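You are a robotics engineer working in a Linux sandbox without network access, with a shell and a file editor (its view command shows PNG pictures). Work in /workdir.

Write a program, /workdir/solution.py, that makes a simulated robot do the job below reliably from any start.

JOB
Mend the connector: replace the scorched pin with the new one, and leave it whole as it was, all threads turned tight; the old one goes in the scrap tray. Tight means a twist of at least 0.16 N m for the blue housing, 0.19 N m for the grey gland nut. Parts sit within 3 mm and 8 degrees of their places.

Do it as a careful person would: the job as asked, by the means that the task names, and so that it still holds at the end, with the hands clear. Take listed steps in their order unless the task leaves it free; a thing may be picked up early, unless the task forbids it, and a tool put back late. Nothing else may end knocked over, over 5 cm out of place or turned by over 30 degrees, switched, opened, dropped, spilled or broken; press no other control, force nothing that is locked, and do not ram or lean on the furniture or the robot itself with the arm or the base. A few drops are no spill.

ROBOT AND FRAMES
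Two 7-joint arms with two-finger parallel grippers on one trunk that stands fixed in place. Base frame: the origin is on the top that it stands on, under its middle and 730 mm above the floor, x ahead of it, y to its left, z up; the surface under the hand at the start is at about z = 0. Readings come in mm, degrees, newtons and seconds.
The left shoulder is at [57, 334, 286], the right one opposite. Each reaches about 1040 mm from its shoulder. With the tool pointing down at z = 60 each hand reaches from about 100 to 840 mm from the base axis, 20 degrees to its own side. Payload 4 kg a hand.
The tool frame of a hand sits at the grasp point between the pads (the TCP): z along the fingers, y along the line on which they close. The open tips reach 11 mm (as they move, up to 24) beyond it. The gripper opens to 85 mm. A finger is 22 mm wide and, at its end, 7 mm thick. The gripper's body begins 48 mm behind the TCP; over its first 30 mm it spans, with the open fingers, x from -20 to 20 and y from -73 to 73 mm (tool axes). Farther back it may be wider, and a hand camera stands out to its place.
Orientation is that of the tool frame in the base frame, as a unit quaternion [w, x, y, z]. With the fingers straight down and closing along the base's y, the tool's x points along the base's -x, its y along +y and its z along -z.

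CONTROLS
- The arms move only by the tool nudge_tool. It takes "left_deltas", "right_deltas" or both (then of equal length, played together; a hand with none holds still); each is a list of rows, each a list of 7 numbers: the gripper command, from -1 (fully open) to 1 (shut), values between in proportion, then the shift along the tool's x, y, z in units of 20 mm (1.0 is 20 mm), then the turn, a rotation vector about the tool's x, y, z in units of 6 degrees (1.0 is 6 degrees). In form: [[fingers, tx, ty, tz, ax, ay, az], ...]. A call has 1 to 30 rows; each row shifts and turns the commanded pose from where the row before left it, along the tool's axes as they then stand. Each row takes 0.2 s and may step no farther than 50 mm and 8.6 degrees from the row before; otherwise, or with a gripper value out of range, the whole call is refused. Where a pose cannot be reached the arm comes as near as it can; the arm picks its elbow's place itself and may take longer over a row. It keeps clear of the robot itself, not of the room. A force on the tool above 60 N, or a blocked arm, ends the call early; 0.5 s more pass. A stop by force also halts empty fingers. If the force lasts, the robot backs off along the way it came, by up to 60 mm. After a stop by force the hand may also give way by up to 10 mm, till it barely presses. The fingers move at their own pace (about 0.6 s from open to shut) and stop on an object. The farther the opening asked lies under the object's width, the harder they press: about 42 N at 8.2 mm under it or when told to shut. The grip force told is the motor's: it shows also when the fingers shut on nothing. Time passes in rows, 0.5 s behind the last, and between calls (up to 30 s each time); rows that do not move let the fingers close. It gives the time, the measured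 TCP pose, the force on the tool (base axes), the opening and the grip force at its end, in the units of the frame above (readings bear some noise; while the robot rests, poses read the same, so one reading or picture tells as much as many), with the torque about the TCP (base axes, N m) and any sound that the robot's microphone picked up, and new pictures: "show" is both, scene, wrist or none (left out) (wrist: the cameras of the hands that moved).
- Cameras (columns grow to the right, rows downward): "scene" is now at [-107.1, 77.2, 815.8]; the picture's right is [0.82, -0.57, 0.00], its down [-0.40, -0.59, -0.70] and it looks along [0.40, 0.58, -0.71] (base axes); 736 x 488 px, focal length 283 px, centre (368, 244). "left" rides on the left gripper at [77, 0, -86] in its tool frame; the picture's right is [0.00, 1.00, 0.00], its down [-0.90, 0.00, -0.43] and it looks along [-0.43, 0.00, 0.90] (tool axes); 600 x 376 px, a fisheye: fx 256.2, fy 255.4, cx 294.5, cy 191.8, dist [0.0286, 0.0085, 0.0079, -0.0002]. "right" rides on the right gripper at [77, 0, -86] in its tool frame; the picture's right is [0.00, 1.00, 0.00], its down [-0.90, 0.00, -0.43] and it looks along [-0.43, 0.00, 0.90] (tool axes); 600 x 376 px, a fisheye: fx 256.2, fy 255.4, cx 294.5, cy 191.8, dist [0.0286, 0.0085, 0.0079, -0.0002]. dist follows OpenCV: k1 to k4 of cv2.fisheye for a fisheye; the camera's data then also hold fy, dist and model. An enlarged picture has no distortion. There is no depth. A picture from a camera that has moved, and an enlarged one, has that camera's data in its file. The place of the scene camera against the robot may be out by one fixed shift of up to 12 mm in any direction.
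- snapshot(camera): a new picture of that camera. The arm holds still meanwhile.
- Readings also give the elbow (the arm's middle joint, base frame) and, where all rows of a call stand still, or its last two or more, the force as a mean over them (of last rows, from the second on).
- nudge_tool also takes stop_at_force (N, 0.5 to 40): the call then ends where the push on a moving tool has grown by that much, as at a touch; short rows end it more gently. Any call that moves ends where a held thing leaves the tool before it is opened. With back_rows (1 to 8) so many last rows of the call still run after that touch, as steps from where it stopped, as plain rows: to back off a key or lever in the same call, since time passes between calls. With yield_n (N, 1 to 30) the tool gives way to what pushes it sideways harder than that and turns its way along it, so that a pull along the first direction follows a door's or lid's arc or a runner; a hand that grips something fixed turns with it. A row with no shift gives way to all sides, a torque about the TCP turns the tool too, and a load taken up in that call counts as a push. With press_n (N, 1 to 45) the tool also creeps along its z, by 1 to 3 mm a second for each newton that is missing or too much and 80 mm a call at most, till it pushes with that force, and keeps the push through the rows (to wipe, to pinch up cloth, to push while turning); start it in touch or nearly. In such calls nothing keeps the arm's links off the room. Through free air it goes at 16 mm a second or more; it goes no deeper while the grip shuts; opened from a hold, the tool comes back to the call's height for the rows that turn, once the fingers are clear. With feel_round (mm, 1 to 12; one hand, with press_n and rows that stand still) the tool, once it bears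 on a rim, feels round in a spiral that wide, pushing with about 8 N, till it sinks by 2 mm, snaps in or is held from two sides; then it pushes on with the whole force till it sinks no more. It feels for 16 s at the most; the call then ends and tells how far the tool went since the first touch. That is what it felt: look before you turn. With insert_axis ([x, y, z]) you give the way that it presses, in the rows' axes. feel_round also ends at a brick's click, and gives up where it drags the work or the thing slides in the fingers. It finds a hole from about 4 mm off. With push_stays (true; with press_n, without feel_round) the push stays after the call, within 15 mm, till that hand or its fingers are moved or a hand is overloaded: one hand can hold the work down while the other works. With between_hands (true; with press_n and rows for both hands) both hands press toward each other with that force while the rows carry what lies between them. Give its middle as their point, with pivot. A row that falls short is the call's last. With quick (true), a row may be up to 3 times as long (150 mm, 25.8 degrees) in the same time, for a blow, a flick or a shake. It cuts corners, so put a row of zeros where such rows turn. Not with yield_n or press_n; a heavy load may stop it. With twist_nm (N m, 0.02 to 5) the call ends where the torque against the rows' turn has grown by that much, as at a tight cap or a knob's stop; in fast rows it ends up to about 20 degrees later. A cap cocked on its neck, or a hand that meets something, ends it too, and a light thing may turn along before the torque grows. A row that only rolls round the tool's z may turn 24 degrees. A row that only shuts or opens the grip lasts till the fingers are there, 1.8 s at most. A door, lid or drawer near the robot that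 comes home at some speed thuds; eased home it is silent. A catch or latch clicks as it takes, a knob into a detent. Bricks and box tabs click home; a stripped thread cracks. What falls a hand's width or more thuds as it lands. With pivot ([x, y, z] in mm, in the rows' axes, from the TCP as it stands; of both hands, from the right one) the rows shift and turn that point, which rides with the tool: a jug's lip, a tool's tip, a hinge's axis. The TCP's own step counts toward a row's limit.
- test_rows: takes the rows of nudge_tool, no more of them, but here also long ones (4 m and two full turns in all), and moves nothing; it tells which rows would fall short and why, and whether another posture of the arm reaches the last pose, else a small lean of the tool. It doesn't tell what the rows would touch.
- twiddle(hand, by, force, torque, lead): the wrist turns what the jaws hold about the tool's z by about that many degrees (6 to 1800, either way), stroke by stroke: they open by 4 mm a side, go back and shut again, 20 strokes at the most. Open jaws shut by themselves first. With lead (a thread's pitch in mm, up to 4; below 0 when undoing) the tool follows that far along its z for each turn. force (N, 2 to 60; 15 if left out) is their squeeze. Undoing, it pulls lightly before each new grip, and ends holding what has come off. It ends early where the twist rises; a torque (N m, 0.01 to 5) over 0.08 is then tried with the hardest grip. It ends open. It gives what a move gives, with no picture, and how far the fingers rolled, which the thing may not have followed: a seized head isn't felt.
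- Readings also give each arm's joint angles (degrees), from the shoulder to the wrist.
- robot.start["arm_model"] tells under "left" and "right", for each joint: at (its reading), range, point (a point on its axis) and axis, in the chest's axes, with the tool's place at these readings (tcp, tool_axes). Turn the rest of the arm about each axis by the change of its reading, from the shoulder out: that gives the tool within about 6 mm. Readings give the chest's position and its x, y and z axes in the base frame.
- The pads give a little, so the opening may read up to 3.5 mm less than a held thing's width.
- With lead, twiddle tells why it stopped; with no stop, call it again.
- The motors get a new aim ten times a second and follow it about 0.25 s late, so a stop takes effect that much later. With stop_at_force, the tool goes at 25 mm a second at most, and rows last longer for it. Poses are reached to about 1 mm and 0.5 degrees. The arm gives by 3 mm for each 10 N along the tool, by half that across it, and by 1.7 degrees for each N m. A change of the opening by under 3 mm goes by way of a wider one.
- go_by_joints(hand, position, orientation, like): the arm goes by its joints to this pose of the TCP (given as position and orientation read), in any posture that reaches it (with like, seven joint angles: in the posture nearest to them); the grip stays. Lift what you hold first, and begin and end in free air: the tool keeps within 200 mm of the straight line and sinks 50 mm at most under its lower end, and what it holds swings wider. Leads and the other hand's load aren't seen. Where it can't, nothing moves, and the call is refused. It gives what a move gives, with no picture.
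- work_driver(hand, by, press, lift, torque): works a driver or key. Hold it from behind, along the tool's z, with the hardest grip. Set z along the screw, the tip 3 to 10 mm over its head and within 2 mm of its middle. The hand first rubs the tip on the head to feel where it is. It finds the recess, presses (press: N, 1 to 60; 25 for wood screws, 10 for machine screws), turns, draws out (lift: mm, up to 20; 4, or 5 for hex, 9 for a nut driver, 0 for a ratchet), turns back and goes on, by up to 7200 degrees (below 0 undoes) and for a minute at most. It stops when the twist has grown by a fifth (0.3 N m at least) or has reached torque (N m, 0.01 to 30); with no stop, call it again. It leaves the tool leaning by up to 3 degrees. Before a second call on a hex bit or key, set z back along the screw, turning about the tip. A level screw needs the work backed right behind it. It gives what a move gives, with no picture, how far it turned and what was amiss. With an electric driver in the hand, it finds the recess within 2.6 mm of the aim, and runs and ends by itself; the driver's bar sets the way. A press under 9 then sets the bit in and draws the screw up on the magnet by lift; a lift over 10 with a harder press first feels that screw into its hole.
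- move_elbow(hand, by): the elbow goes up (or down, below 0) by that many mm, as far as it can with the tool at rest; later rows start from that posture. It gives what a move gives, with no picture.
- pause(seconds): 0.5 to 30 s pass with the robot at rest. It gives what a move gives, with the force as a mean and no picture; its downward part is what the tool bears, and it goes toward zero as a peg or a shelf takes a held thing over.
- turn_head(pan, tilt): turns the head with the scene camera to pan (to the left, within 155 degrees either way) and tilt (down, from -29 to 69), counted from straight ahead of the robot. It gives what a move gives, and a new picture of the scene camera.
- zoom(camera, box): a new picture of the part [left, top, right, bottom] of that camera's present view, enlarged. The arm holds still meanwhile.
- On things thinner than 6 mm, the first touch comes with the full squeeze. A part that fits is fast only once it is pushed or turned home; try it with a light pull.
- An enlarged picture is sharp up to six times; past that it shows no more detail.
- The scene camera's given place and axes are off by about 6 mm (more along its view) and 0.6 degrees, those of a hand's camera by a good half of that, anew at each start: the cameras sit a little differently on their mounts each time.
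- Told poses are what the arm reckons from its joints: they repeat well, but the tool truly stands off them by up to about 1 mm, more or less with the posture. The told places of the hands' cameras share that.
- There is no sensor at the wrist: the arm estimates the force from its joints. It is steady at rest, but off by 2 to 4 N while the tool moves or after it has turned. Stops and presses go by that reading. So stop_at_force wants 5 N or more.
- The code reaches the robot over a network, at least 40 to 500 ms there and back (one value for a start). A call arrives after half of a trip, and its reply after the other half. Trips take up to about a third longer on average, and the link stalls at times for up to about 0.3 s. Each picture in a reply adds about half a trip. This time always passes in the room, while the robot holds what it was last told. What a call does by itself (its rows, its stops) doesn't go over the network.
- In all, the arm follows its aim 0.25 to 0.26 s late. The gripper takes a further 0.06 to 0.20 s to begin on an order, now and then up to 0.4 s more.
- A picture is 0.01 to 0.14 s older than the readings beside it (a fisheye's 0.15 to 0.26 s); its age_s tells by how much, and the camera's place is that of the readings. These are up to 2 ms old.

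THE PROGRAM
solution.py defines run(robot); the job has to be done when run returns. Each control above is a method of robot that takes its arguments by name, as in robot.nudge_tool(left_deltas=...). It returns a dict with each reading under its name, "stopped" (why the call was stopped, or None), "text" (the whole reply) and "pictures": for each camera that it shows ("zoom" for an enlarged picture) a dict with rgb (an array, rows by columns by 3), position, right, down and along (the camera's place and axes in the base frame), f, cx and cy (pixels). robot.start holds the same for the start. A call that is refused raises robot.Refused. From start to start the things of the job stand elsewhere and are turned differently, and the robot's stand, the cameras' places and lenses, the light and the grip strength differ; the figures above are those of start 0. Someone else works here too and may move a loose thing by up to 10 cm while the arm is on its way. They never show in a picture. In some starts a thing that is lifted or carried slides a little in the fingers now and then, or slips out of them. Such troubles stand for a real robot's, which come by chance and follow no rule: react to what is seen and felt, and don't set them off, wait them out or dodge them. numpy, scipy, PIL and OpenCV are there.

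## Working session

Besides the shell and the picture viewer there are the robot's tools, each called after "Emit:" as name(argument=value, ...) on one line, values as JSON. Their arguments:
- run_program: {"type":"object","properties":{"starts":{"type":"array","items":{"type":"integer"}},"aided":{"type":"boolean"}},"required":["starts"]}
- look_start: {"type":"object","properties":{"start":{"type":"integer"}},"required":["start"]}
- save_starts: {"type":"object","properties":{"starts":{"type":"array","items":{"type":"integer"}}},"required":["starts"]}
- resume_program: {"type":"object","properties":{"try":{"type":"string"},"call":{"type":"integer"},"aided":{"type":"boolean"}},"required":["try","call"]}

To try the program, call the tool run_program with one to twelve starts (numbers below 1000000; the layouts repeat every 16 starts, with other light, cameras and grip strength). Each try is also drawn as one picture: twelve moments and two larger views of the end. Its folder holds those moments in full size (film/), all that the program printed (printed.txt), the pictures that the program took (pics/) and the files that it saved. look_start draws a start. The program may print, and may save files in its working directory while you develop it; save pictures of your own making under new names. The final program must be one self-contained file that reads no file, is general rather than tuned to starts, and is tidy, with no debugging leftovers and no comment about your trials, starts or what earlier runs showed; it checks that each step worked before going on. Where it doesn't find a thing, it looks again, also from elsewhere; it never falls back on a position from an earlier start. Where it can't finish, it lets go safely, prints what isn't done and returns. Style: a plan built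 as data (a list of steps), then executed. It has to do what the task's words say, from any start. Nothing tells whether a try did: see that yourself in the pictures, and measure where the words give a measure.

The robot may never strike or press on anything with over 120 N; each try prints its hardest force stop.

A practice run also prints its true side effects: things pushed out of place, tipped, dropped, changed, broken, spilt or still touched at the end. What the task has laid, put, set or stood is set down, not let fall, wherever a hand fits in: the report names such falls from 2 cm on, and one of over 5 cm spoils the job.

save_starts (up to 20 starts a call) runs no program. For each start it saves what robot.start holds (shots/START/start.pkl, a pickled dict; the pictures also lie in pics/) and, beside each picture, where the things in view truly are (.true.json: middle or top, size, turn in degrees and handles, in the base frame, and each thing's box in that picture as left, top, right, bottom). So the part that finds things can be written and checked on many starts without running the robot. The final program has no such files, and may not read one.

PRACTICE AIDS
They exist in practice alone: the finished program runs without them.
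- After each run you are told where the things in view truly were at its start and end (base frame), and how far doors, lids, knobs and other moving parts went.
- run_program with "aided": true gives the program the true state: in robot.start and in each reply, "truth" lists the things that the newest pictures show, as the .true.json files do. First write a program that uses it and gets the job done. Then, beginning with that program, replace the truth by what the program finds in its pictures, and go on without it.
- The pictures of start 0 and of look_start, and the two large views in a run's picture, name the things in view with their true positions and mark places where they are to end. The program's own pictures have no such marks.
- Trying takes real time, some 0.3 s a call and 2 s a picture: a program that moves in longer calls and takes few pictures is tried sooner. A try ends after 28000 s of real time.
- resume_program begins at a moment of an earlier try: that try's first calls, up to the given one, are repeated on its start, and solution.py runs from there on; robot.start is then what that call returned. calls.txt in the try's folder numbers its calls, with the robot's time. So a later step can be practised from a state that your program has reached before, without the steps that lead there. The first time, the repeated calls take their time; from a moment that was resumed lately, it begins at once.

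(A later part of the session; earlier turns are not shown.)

Emit:
run_program(starts=[30,31,32,33,34,35,36,37,38,39,40,41])

```text
start 30: the program ran to its end; ended at 456 s after 241 calls; force stops 0; side effects: none; picture: runs/034_start30/film.png
truly, at the start (base frame, mm): new pin middle [389.0, 460.0, 43.0], turned -135.0 degrees; black cord clamp middle [435.0, 583.0, 119.0], turned -135.0 degrees; blue shroud middle [435.0, 583.0, 49.0], turned -135.0 degrees; blue housing middle [435.0, 583.0, 105.0], turned -135.0 degrees; grey gland nut middle [435.0, 583.0, 143.0], turned -135.0 degrees; scrap top [286.0, 506.0, 14.0], turned -135.0 degrees; steel holder middle [435.0, 583.0, 28.0], turned -135.0 degrees; repair work board middle [435.0, 583.0, 20.0], turned -135.0 degrees; scrap tray middle [286.0, 506.0, 21.0], turned -135.0 degrees; black skirt ring middle [545.0, 467.0, 14.0], turned -135.0 degrees; brass lamp shell middle [495.0, 417.0, 13.0], turned -135.0 degrees; switch bar leaflet middle [548.0, -68.0, 133.0], turned -135.0 degrees; blue switch module middle [453.0, 368.0, 13.0], turned -135.0 degrees; white face plate middle [368.0, -43.0, 15.0], turned -135.0 degrees; grey back box middle [382.0, 99.0, 13.0], turned -135.0 degrees; white outlet module middle [410.0, 325.0, 11.0], turned -135.0 degrees
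truly, at the end (base frame, mm): new pin middle [439.0, 594.0, 63.0], turned -139.0 degrees; blue pin middle [422.0, 580.0, 63.0], turned -138.0 degrees; green pin middle [444.0, 573.0, 63.0], turned -139.0 degrees; red pin keeper middle [435.0, 582.0, 92.0], turned -138.0 degrees; black cord clamp middle [435.0, 581.0, 119.0], turned -138.0 degrees; blue shroud middle [435.0, 583.0, 49.0], turned -139.0 degrees; blue housing middle [435.0, 583.0, 105.0], turned 151.0 degrees; grey gland nut middle [435.0, 583.0, 143.0], turned 151.0 degrees; scorched pin middle [288.0, 506.0, 19.0], turned 147.0 degrees; scrap top [286.0, 504.0, 14.0], turned -135.0 degrees; steel holder middle [435.0, 583.0, 28.0], turned -139.0 degrees; repair work board middle [435.0, 583.0, 20.0], turned -135.0 degrees; black skirt ring middle [545.0, 467.0, 14.0], turned -135.0 degrees; scrap tray middle [286.0, 504.0, 21.0], turned -135.0 degrees; brass lamp shell middle [495.0, 417.0, 13.0], turned -135.0 degrees; switch bar leaflet middle [548.0, -68.0, 133.0], turned -135.0 degrees
The connector is mended and the scorched pin lies in the scrap tray.

start 31: the program ran to its end; ended at 536 s after 262 calls; force stops 0; side effects: none; picture: runs/034_start31/film.png
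truly, at the start (base frame, mm): new pin middle [354.0, 424.0, 43.0], turned -135.0 degrees; black cord clamp middle [400.0, 548.0, 119.0], turned -135.0 degrees; blue shroud middle [399.0, 548.0, 49.0], turned -135.0 degrees; blue housing middle [400.0, 548.0, 105.0], turned -135.0 degrees; grey gland nut middle [400.0, 548.0, 143.0], turned -135.0 degrees; scrap top [251.0, 470.0, 14.0], turned -135.0 degrees; switch bar leaflet middle [513.0, -103.0, 133.0], turned -135.0 degrees; grey back box middle [346.0, 64.0, 13.0], turned -135.0 degrees; frame rest middle [410.0, 0.0, 5.0], turned -135.0 degrees; steel holder middle [400.0, 548.0, 28.0], turned -135.0 degrees; black grid middle [488.0, 78.0, 15.0], turned -135.0 degrees; white face plate middle [332.0, -78.0, 15.0], turned -135.0 degrees; repair work board middle [400.0, 548.0, 20.0], turned -135.0 degrees; scrap tray middle [251.0, 470.0, 21.0], turned -135.0 degrees; red switch module middle [481.0, 184.0, 13.0], turned -135.0 degrees; cream dimmer knob middle [247.0, -71.0, 8.0], turned -135.0 degrees
truly, at the end (base frame, mm): new pin middle [404.0, 559.0, 63.0], turned -139.0 degrees; blue pin middle [387.0, 545.0, 63.0], turned -139.0 degrees; black cord clamp middle [400.0, 548.0, 119.0], turned -139.0 degrees; blue shroud middle [399.0, 548.0, 49.0], turned -139.0 degrees; blue housing middle [399.0, 548.0, 105.0], turned 153.0 degrees; grey gland nut middle [399.0, 548.0, 143.0], turned 153.0 degrees; scorched pin middle [250.0, 472.0, 19.0], turned 158.0 degrees; scrap top [250.0, 470.0, 14.0], turned -135.0 degrees; steel holder middle [399.0, 548.0, 28.0], turned -139.0 degrees; repair work board middle [399.0, 548.0, 20.0], turned -135.0 degrees; switch bar leaflet middle [513.0, -103.0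, 133.0], turned -135.0 degrees; black skirt ring middle [509.0, 431.0, 14.0], turned -135.0 degrees; grey back box middle [346.0, 64.0, 13.0], turned -135.0 degrees; scrap tray middle [250.0, 470.0, 21.0], turned -135.0 degrees; frame rest middle [410.0, 0.0, 5.0], turned -135.0 degrees; brass lamp shell middle [460.0, 382.0, 13.0], turned -135.0 degrees
lay the scorched pin in the scrap tray: the scorched pin slipped out of the fingers
The connector is mended and the scorched pin lies in the scrap tray.

start 32: the program ran to its end; ended at 468 s after 255 calls; force stops 0; side effects: none; picture: runs/034_start32/film.png
truly, at the start (base frame, mm): new pin middle [354.0, 495.0, 43.0], turned -135.0 degrees; blue shroud middle [399.0, 619.0, 49.0], turned -135.0 degrees; blue housing middle [400.0, 619.0, 105.0], turned -135.0 degrees; grey gland nut middle [400.0, 619.0, 143.0], turned -135.0 degrees; scrap top [251.0, 541.0, 14.0], turned -135.0 degrees; switch bar leaflet middle [513.0, -32.0, 133.0], turned -135.0 degrees; brass lamp shell middle [460.0, 452.0, 13.0], turned -135.0 degrees; blue switch module middle [417.0, 403.0, 13.0], turned -135.0 degrees; black skirt ring middle [509.0, 502.0, 14.0], turned -135.0 degrees; steel holder middle [400.0, 619.0, 28.0], turned -135.0 degrees; white outlet module middle [375.0, 361.0, 11.0], turned -135.0 degrees; repair work board middle [400.0, 619.0, 20.0], turned -135.0 degrees; brass lamp shell middle [513.0, 399.0, 13.0], turned -135.0 degrees; black pilot module middle [470.0, 350.0, 14.0], turned -135.0 degrees; scrap tray middle [251.0, 541.0, 21.0], turned -135.0 degrees; black skirt ring middle [562.0, 449.0, 14.0], turned -135.0 degrees
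truly, at the end (base frame, mm): new pin middle [402.0, 632.0, 63.0], turned -136.0 degrees; blue pin middle [386.0, 616.0, 63.0], turned -136.0 degrees; green pin middle [408.0, 610.0, 63.0], turned -136.0 degrees; red pin keeper middle [399.0, 620.0, 92.0], turned -136.0 degrees; black cord clamp middle [400.0, 621.0, 119.0], turned -133.0 degrees; blue shroud middle [399.0, 620.0, 49.0], turned -136.0 degrees; blue housing middle [399.0, 619.0, 105.0], turned 160.0 degrees; grey gland nut middle [399.0, 619.0, 143.0], turned 160.0 degrees; scorched pin middle [246.0, 546.0, 19.0], turned 147.0 degrees; scrap top [251.0, 541.0, 14.0], turned -135.0 degrees; steel holder middle [399.0, 619.0, 28.0], turned -136.0 degrees; repair work board middle [400.0, 619.0, 20.0], turned -135.0 degrees; switch bar leaflet middle [513.0, -32.0, 133.0], turned -135.0 degrees; black skirt ring middle [509.0, 502.0, 14.0], turned -135.0 degrees; scrap tray middle [251.0, 541.0, 21.0], turned -135.0 degrees; brass lamp shell middle [460.0, 452.0, 13.0], turned -135.0 degrees
The connector is mended and the scorched pin lies in the scrap tray.

start 33: the program ran to its end; ended at 479 s after 260 calls; force stops 0; side effects: none; picture: runs/034_start33/film.png
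truly, at the start (base frame, mm): new pin middle [354.0, 424.0, 43.0], turned -135.0 degrees; black cord clamp middle [400.0, 548.0, 119.0], turned -135.0 degrees; blue shroud middle [399.0, 548.0, 49.0], turned -135.0 degrees; blue housing middle [400.0, 548.0, 105.0], turned -135.0 degrees; grey gland nut middle [400.0, 548.0, 143.0], turned -135.0 degrees; scrap top [251.0, 470.0, 14.0], turned -135.0 degrees; switch bar leaflet middle [513.0, -103.0, 133.0], turned -135.0 degrees; grey back box middle [346.0, 64.0, 13.0], turned -135.0 degrees; frame rest middle [410.0, 0.0, 5.0], turned -135.0 degrees; white face plate middle [332.0, -78.0, 15.0], turned -135.0 degrees; black grid middle [488.0, 78.0, 15.0], turned -135.0 degrees; cream dimmer knob middle [247.0, -71.0, 8.0], turned -135.0 degrees; red switch module middle [481.0, 184.0, 13.0], turned -135.0 degrees; red rocker middle [209.0, -32.0, 6.0], turned -135.0 degrees; grey dimmer module middle [428.0, 237.0, 14.0], turned -135.0 degrees; orange lens middle [205.0, -113.0, 7.0], turned -135.0 degrees
truly, at the end (base frame, mm): new pin middle [403.0, 561.0, 63.0], turned -139.0 degrees; blue pin middle [386.0, 547.0, 63.0], turned -139.0 degrees; green pin middle [407.0, 539.0, 63.0], turned -139.0 degrees; white liner middle [399.0, 548.0, 98.0], turned -139.0 degrees; black cord clamp middle [399.0, 548.0, 119.0], turned -139.0 degrees; blue shroud middle [399.0, 549.0, 49.0], turned -139.0 degrees; blue housing middle [399.0, 549.0, 105.0], turned 151.0 degrees; grey gland nut middle [399.0, 549.0, 143.0], turned 151.0 degrees; scorched pin middle [251.0, 472.0, 19.0], turned 150.0 degrees; scrap top [250.0, 469.0, 14.0], turned -135.0 degrees; steel holder middle [399.0, 549.0, 28.0], turned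 -139.0 degrees; switch bar leaflet middle [513.0, -103.0, 133.0], turned -135.0 degrees; grey back box middle [346.0, 64.0, 13.0], turned -135.0 degrees; repair work board middle [399.0, 548.0, 20.0], turned -135.0 degrees; frame rest middle [410.0, 0.0, 5.0], turned -135.0 degrees; white face plate middle [332.0, -78.0, 15.0], turned -135.0 degrees
The connector is mended and the scorched pin lies in the scrap tray.

start 34: the program ran to its end; ended at 524 s after 253 calls; force stops 0; side effects: none; picture: runs/034_start34/film.png
truly, at the start (base frame, mm): new pin middle [354.0, 495.0, 43.0], turned -135.0 degrees; black cord clamp middle [400.0, 619.0, 119.0], turned -135.0 degrees; blue shroud middle [399.0, 619.0, 49.0], turned -135.0 degrees; blue housing middle [400.0, 619.0, 105.0], turned -135.0 degrees; grey gland nut middle [400.0, 619.0, 143.0], turned -135.0 degrees; scrap top [251.0, 541.0, 14.0], turned -135.0 degrees; black skirt ring middle [509.0, 502.0, 14.0], turned -135.0 degrees; switch bar leaflet middle [513.0, -32.0, 133.0], turned -135.0 degrees; steel holder middle [400.0, 619.0, 28.0], turned -135.0 degrees; brass lamp shell middle [460.0, 452.0, 13.0], turned -135.0 degrees; repair work board middle [400.0, 619.0, 20.0], turned -135.0 degrees; black skirt ring middle [562.0, 449.0, 14.0], turned -135.0 degrees; blue switch module middle [417.0, 403.0, 13.0], turned -135.0 degrees; brass lamp shell middle [513.0, 399.0, 13.0], turned -135.0 degrees; white face plate middle [332.0, -7.0, 15.0], turned -135.0 degrees; black pilot module middle [470.0, 350.0, 14.0], turned -135.0 degrees
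truly, at the end (base frame, mm): new pin middle [403.0, 633.0, 63.0], turned -139.0 degrees; blue pin middle [386.0, 618.0, 63.0], turned -139.0 degrees; green pin middle [407.0, 611.0, 63.0], turned -138.0 degrees; red pin keeper middle [399.0, 621.0, 92.0], turned -138.0 degrees; black cord clamp middle [399.0, 621.0, 119.0], turned -139.0 degrees; blue shroud middle [399.0, 620.0, 49.0], turned -138.0 degrees; blue housing middle [399.0, 620.0, 105.0], turned 153.0 degrees; grey gland nut middle [399.0, 620.0, 143.0], turned 153.0 degrees; scorched pin middle [250.0, 545.0, 19.0], turned 146.0 degrees; scrap top [250.0, 540.0, 14.0], turned -135.0 degrees; steel holder middle [399.0, 620.0, 28.0], turned -138.0 degrees; repair work board middle [399.0, 619.0, 20.0], turned -135.0 degrees; black skirt ring middle [509.0, 502.0, 14.0], turned -135.0 degrees; scrap tray middle [250.0, 540.0, 21.0], turned -135.0 degrees; switch bar leaflet middle [513.0, -32.0, 133.0], turned -135.0 degrees; brass lamp shell middle [460.0, 452.0, 13.0], turned -135.0 degrees
The connector is mended and the scorched pin lies in the scrap tray.

start 35: the program ran to its end; ended at 453 s after 252 calls; force stops 0; side effects: none; picture: runs/034_start35/film.png
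truly, at the start (base frame, mm): new pin middle [354.0, 424.0, 43.0], turned -135.0 degrees; black cord clamp middle [400.0, 548.0, 119.0], turned -135.0 degrees; blue shroud middle [399.0, 548.0, 49.0], turned -135.0 degrees; blue housing middle [400.0, 548.0, 105.0], turned -135.0 degrees; grey gland nut middle [400.0, 548.0, 143.0], turned -135.0 degrees; scrap top [251.0, 470.0, 14.0], turned -135.0 degrees; grey back box middle [346.0, 64.0, 13.0], turned -135.0 degrees; switch bar leaflet middle [513.0, -103.0, 133.0], turned -135.0 degrees; frame rest middle [410.0, 0.0, 5.0], turned -135.0 degrees; black grid middle [488.0, 78.0, 15.0], turned -135.0 degrees; white face plate middle [332.0, -78.0, 15.0], turned -135.0 degrees; red switch module middle [481.0, 184.0, 13.0], turned -135.0 degrees; cream dimmer knob middle [247.0, -71.0, 8.0], turned -135.0 degrees; grey dimmer module middle [428.0, 237.0, 14.0], turned -135.0 degrees; red rocker middle [209.0, -32.0, 6.0], turned -135.0 degrees; white outlet module middle [523.0, 226.0, 11.0], turned -135.0 degrees
truly, at the end (base frame, mm): new pin middle [404.0, 561.0, 63.0], turned -139.0 degrees; blue pin middle [387.0, 547.0, 63.0], turned -138.0 degrees; green pin middle [408.0, 539.0, 63.0], turned -139.0 degrees; red pin keeper middle [400.0, 550.0, 92.0], turned -139.0 degrees; black cord clamp middle [401.0, 549.0, 119.0], turned -143.0 degrees; blue shroud middle [400.0, 549.0, 49.0], turned -139.0 degrees; blue housing middle [400.0, 549.0, 105.0], turned 147.0 degrees; grey gland nut middle [400.0, 549.0, 143.0], turned 147.0 degrees; scorched pin middle [251.0, 473.0, 19.0], turned 149.0 degrees; scrap top [250.0, 470.0, 14.0], turned -135.0 degrees; steel holder middle [400.0, 549.0, 28.0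], turned -139.0 degrees; grey back box middle [346.0, 64.0, 13.0], turned -135.0 degrees; repair work board middle [400.0, 548.0, 20.0], turned -135.0 degrees; switch bar leaflet middle [513.0, -103.0, 133.0], turned -135.0 degrees; frame rest middle [410.0, 0.0, 5.0], turned -135.0 degrees; black grid middle [488.0, 78.0, 15.0], turned -135.0 degrees
The connector is mended and the scorched pin lies in the scrap tray.

start 36: the program ran to its end; ended at 546 s after 252 calls; force stops 0; side effects: none; picture: runs/034_start36/film.png
truly, at the start (base frame, mm): new pin middle [354.0, 424.0, 43.0], turned -135.0 degrees; black cord clamp middle [400.0, 548.0, 119.0], turned -135.0 degrees; blue shroud middle [399.0, 548.0, 49.0], turned -135.0 degrees; blue housing middle [400.0, 548.0, 105.0], turned -135.0 degrees; grey gland nut middle [400.0, 548.0, 143.0], turned -135.0 degrees; scrap top [251.0, 470.0, 14.0], turned -135.0 degrees; grey back box middle [346.0, 64.0, 13.0], turned -135.0 degrees; switch bar leaflet middle [513.0, -103.0, 133.0], turned -135.0 degrees; frame rest middle [410.0, 0.0, 5.0], turned -135.0 degrees; black grid middle [488.0, 78.0, 15.0], turned -135.0 degrees; white face plate middle [332.0, -78.0, 15.0], turned -135.0 degrees; red switch module middle [481.0, 184.0, 13.0], turned -135.0 degrees; cream dimmer knob middle [247.0, -71.0, 8.0], turned -135.0 degrees; red rocker middle [209.0, -32.0, 6.0], turned -135.0 degrees; grey dimmer module middle [428.0, 237.0, 14.0], turned -135.0 degrees; white outlet module middle [523.0, 226.0, 11.0], turned -135.0 degrees
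truly, at the end (base frame, mm): new pin middle [403.0, 560.0, 63.0], turned -137.0 degrees; blue pin middle [386.0, 545.0, 63.0], turned -137.0 degrees; green pin middle [408.0, 539.0, 63.0], turned -137.0 degrees; black cord clamp middle [399.0, 549.0, 119.0], turned -136.0 degrees; blue shroud middle [399.0, 549.0, 49.0], turned -137.0 degrees; blue housing middle [399.0, 548.0, 105.0], turned 153.0 degrees; grey gland nut middle [399.0, 548.0, 143.0], turned 153.0 degrees; scorched pin middle [251.0, 473.0, 19.0], turned 149.0 degrees; scrap top [251.0, 470.0, 14.0], turned -135.0 degrees; steel holder middle [399.0, 548.0, 28.0], turned -137.0 degrees; grey back box middle [346.0, 64.0, 13.0], turned -135.0 degrees; repair work board middle [400.0, 548.0, 20.0], turned -135.0 degrees; switch bar leaflet middle [513.0, -103.0, 133.0], turned -135.0 degrees; frame rest middle [410.0, 0.0, 5.0], turned -135.0 degrees; black grid middle [488.0, 78.0, 15.0], turned -135.0 degrees; white face plate middle [332.0, -78.0, 15.0], turned -135.0 degrees
The connector is mended and the scorched pin lies in the scrap tray.

start 37: the program ran to its end; ended at 875 s after 664 calls; force stops 0; side effects: none; picture: runs/034_start37/film.png
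truly, at the start (base frame, mm): new pin middle [354.0, 424.0, 43.0], turned -135.0 degrees; blue shroud middle [399.0, 548.0, 49.0], turned -135.0 degrees; blue housing middle [400.0, 548.0, 105.0], turned -135.0 degrees; grey gland nut middle [400.0, 548.0, 143.0], turned -135.0 degrees; scrap top [251.0, 470.0, 14.0], turned -135.0 degrees; grey back box middle [346.0, 64.0, 13.0], turned -135.0 degrees; switch bar leaflet middle [513.0, -103.0, 133.0], turned -135.0 degrees; frame rest middle [410.0, 0.0, 5.0], turned -135.0 degrees; black grid middle [488.0, 78.0, 15.0], turned -135.0 degrees; white face plate middle [332.0, -78.0, 15.0], turned -135.0 degrees; red switch module middle [481.0, 184.0, 13.0], turned -135.0 degrees; grey dimmer module middle [428.0, 237.0, 14.0], turned -135.0 degrees; cream dimmer knob middle [247.0, -71.0, 8.0], turned -135.0 degrees; red rocker middle [209.0, -32.0, 6.0], turned -135.0 degrees; white outlet module middle [523.0, 226.0, 11.0], turned -135.0 degrees; white outlet module middle [375.0, 290.0, 11.0], turned -135.0 degrees
truly, at the end (base frame, mm): new pin middle [402.0, 560.0, 63.0], turned -139.0 degrees; red pin keeper middle [399.0, 547.0, 92.0], turned -135.0 degrees; white liner middle [391.0, 533.0, 99.0], turned -150.0 degrees; black cord clamp middle [383.0, 520.0, 113.0], turned -109.0 degrees; blue shroud middle [399.0, 548.0, 49.0], turned -135.0 degrees; blue housing middle [474.0, 616.0, 49.0], turned 161.0 degrees; grey gland nut middle [474.0, 616.0, 87.0], turned 161.0 degrees; scorched pin middle [251.0, 473.0, 19.0], turned 150.0 degrees; scrap top [250.0, 469.0, 14.0], turned -135.0 degrees; steel holder middle [399.0, 548.0, 28.0], turned -135.0 degrees; repair work board middle [399.0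, 548.0, 20.0], turned -135.0 degrees; grey back box middle [346.0, 64.0, 13.0], turned -135.0 degrees; switch bar leaflet middle [513.0, -103.0, 133.0], turned -135.0 degrees; black skirt ring middle [509.0, 431.0, 14.0], turned -135.0 degrees; frame rest middle [410.0, 0.0, 5.0], turned -135.0 degrees; black grid middle [488.0, 78.0, 15.0], turned -135.0 degrees
put back the housing: the housing does not go in
put back the housing: the housing does not go in
put back the housing: the housing does not go in
put back the housing: the housing does not go in
put back the housing: the housing does not go in
put back the housing: the housing does not go in
put back the housing: the connector is not to be seen
put back the housing: the connector is not to be seen
put back the housing: the housing does not go in
put back the housing: the connector is not to be seen
Not done: put back the housing; screw the housing tight; screw the gland nut tight

start 38: the program ran to its end; ended at 469 s after 261 calls; force stops 0; side effects: none; picture: runs/034_start38/film.png
truly, at the start (base frame, mm): new pin middle [354.0, 424.0, 43.0], turned -135.0 degrees; black cord clamp middle [400.0, 548.0, 119.0], turned -135.0 degrees; blue shroud middle [399.0, 548.0, 49.0], turned -135.0 degrees; blue housing middle [400.0, 548.0, 105.0], turned -135.0 degrees; grey gland nut middle [400.0, 548.0, 143.0], turned -135.0 degrees; scrap top [251.0, 470.0, 14.0], turned -135.0 degrees; steel holder middle [400.0, 548.0, 28.0], turned -135.0 degrees; repair work board middle [400.0, 548.0, 20.0], turned -135.0 degrees; scrap tray middle [251.0, 470.0, 21.0], turned -135.0 degrees; black skirt ring middle [509.0, 431.0, 14.0], turned -135.0 degrees; switch bar leaflet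 middle [513.0, -103.0, 133.0], turned -135.0 degrees; brass lamp shell middle [460.0, 382.0, 13.0], turned -135.0 degrees; grey back box middle [346.0, 64.0, 13.0], turned -135.0 degrees; frame rest middle [410.0, 0.0, 5.0], turned -135.0 degrees; blue switch module middle [417.0, 332.0, 13.0], turned -135.0 degrees; black grid middle [488.0, 78.0, 15.0], turned -135.0 degrees
truly, at the end (base frame, mm): new pin middle [403.0, 560.0, 63.0], turned -140.0 degrees; blue pin middle [386.0, 545.0, 63.0], turned -140.0 degrees; green pin middle [407.0, 538.0, 63.0], turned -140.0 degrees; red pin keeper middle [399.0, 548.0, 92.0], turned -140.0 degrees; black cord clamp middle [399.0, 549.0, 119.0], turned -139.0 degrees; blue shroud middle [399.0, 548.0, 49.0], turned -140.0 degrees; blue housing middle [399.0, 548.0, 105.0], turned 152.0 degrees; grey gland nut middle [399.0, 548.0, 143.0], turned 152.0 degrees; scorched pin middle [251.0, 472.0, 19.0], turned 151.0 degrees; scrap top [250.0, 469.0, 14.0], turned -135.0 degrees; steel holder middle [399.0, 548.0, 28.0], turned -140.0 degrees; repair work board middle [399.0, 548.0, 20.0], turned -135.0 degrees; black skirt ring middle [509.0, 431.0, 14.0], turned -135.0 degrees; scrap tray middle [250.0, 469.0, 21.0], turned -135.0 degrees; brass lamp shell middle [460.0, 382.0, 13.0], turned -135.0 degrees; switch bar leaflet middle [513.0, -103.0, 133.0], turned -135.0 degrees
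The connector is mended and the scorched pin lies in the scrap tray.

start 39: the program ran to its end; ended at 502 s after 296 calls; force stops 0; side effects: none; picture: runs/034_start39/film.png
truly, at the start (base frame, mm): new pin middle [354.0, 424.0, 43.0], turned -135.0 degrees; red pin keeper middle [400.0, 548.0, 92.0], turned -135.0 degrees; black cord clamp middle [400.0, 548.0, 119.0], turned -135.0 degrees; blue shroud middle [399.0, 548.0, 49.0], turned -135.0 degrees; blue housing middle [400.0, 548.0, 105.0], turned -135.0 degrees; grey gland nut middle [400.0, 548.0, 143.0], turned -135.0 degrees; scrap top [251.0, 470.0, 14.0], turned -135.0 degrees; steel holder middle [400.0, 548.0, 28.0], turned -135.0 degrees; repair work board middle [400.0, 548.0, 20.0], turned -135.0 degrees; switch bar leaflet middle [513.0, -103.0, 133.0], turned -135.0 degrees; black skirt ring middle [509.0, 431.0, 14.0], turned -135.0 degrees; brass lamp shell middle [460.0, 382.0, 13.0], turned -135.0 degrees; black skirt ring middle [562.0, 378.0, 14.0], turned -135.0 degrees; black grid middle [488.0, 78.0, 15.0], turned -135.0 degrees; frame rest middle [410.0, 0.0, 5.0], turned -135.0 degrees; blue switch module middle [417.0, 332.0, 13.0], turned -135.0 degrees
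truly, at the end (base frame, mm): new pin middle [405.0, 560.0, 63.0], turned -137.0 degrees; blue pin middle [388.0, 545.0, 63.0], turned -137.0 degrees; green pin middle [410.0, 538.0, 63.0], turned -137.0 degrees; black cord clamp middle [401.0, 548.0, 119.0], turned -136.0 degrees; blue shroud middle [400.0, 548.0, 49.0], turned -137.0 degrees; blue housing middle [400.0, 548.0, 105.0], turned 153.0 degrees; grey gland nut middle [400.0, 548.0, 143.0], turned 153.0 degrees; scorched pin middle [254.0, 472.0, 19.0], turned 152.0 degrees; scrap top [252.0, 470.0, 14.0], turned -135.0 degrees; steel holder middle [400.0, 548.0, 28.0], turned -137.0 degrees; repair work board middle [400.0, 548.0, 20.0], turned -135.0 degrees; switch bar leaflet middle [513.0, -103.0, 133.0], turned -135.0 degrees; black skirt ring middle [509.0, 431.0, 14.0], turned -135.0 degrees; scrap tray middle [252.0, 470.0, 21.0], turned -135.0 degrees; brass lamp shell middle [460.0, 382.0, 13.0], turned -135.0 degrees; blue switch module middle [417.0, 332.0, 13.0], turned -135.0 degrees
The connector is mended and the scorched pin lies in the scrap tray.

start 40: the program ran to its end; ended at 526 s after 252 calls; force stops 0; side effects: none; picture: runs/034_start40/film.png
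truly, at the start (base frame, mm): new pin middle [354.0, 424.0, 43.0], turned -135.0 degrees; black cord clamp middle [400.0, 548.0, 119.0], turned -135.0 degrees; blue shroud middle [399.0, 548.0, 49.0], turned -135.0 degrees; blue housing middle [400.0, 548.0, 105.0], turned -135.0 degrees; grey gland nut middle [400.0, 548.0, 143.0], turned -135.0 degrees; scrap top [251.0, 470.0, 14.0], turned -135.0 degrees; steel holder middle [400.0, 548.0, 28.0], turned -135.0 degrees; repair work board middle [400.0, 548.0, 20.0], turned -135.0 degrees; switch bar leaflet middle [513.0, -103.0, 133.0], turned -135.0 degrees; grey back box middle [346.0, 64.0, 13.0], turned -135.0 degrees; black grid middle [488.0, 78.0, 15.0], turned -135.0 degrees; black skirt ring middle [509.0, 431.0, 14.0], turned -135.0 degrees; frame rest middle [410.0, 0.0, 5.0], turned -135.0 degrees; scrap tray middle [251.0, 470.0, 21.0], turned -135.0 degrees; white face plate middle [332.0, -78.0, 15.0], turned -135.0 degrees; brass lamp shell middle [460.0, 382.0, 13.0], turned -135.0 degrees
truly, at the end (base frame, mm): new pin middle [403.0, 561.0, 63.0], turned -141.0 degrees; blue pin middle [386.0, 547.0, 63.0], turned -145.0 degrees; green pin middle [407.0, 540.0, 63.0], turned -139.0 degrees; red pin keeper middle [398.0, 549.0, 92.0], turned -137.0 degrees; black cord clamp middle [398.0, 549.0, 119.0], turned -134.0 degrees; blue shroud middle [399.0, 549.0, 49.0], turned -139.0 degrees; blue housing middle [399.0, 549.0, 105.0], turned 151.0 degrees; grey gland nut middle [399.0, 549.0, 143.0], turned 151.0 degrees; scorched pin middle [250.0, 473.0, 19.0], turned 163.0 degrees; scrap top [250.0, 469.0, 14.0], turned -135.0 degrees; steel holder middle [399.0, 549.0, 28.0], turned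 -139.0 degrees; repair work board middle [399.0, 548.0, 20.0], turned -135.0 degrees; black skirt ring middle [509.0, 431.0, 14.0], turned -135.0 degrees; scrap tray middle [250.0, 469.0, 21.0], turned -135.0 degrees; brass lamp shell middle [460.0, 382.0, 13.0], turned -135.0 degrees; blue switch module middle [417.0, 332.0, 13.0], turned -135.0 degrees
The connector is mended and the scorched pin lies in the scrap tray.

start 41: the program ran to its end; ended at 470 s after 255 calls; force stops 0; side effects: none; picture: runs/034_start41/film.png
truly, at the start (base frame, mm): new pin middle [354.0, 424.0, 43.0], turned -135.0 degrees; black cord clamp middle [400.0, 548.0, 119.0], turned -135.0 degrees; blue shroud middle [399.0, 548.0, 49.0], turned -135.0 degrees; blue housing middle [400.0, 548.0, 105.0], turned -135.0 degrees; grey gland nut middle [400.0, 548.0, 143.0], turned -135.0 degrees; scrap top [259.0, 457.0, 14.0], turned 0.0 degrees; steel holder middle [400.0, 548.0, 28.0], turned -135.0 degrees; repair work board middle [400.0, 548.0, 20.0], turned -135.0 degrees; switch bar leaflet middle [513.0, -103.0, 133.0], turned -135.0 degrees; black skirt ring middle [509.0, 431.0, 14.0], turned -135.0 degrees; grey back box middle [346.0, 64.0, 13.0], turned -135.0 degrees; frame rest middle [410.0, 0.0, 5.0], turned -135.0 degrees; black grid middle [488.0, 78.0, 15.0], turned -135.0 degrees; scrap tray middle [259.0, 457.0, 21.0], turned 0.0 degrees; white face plate middle [332.0, -78.0, 15.0], turned -135.0 degrees; brass lamp shell middle [460.0, 382.0, 13.0], turned -135.0 degrees
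truly, at the end (base frame, mm): new pin middle [405.0, 561.0, 63.0], turned -138.0 degrees; blue pin middle [388.0, 545.0, 63.0], turned -138.0 degrees; green pin middle [410.0, 539.0, 63.0], turned -138.0 degrees; black cord clamp middle [402.0, 548.0, 119.0], turned -137.0 degrees; blue shroud middle [400.0, 548.0, 49.0], turned -138.0 degrees; blue housing middle [400.0, 548.0, 105.0], turned 152.0 degrees; grey gland nut middle [400.0, 548.0, 143.0], turned 152.0 degrees; scorched pin middle [261.0, 463.0, 19.0], turned 166.0 degrees; scrap top [257.0, 461.0, 14.0], turned 2.0 degrees; steel holder middle [400.0, 548.0, 28.0], turned -138.0 degrees; repair work board middle [400.0, 548.0, 20.0], turned -135.0 degrees; black skirt ring middle [509.0, 431.0, 14.0], turned -135.0 degrees; scrap tray middle [257.0, 461.0, 21.0], turned 2.0 degrees; brass lamp shell middle [460.0, 382.0, 13.0], turned -135.0 degrees; blue switch module middle [417.0, 332.0, 13.0], turned -135.0 degrees; switch bar leaflet middle [513.0, -103.0, 133.0], turned -135.0 degrees
The connector is mended and the scorched pin lies in the scrap tray.
```

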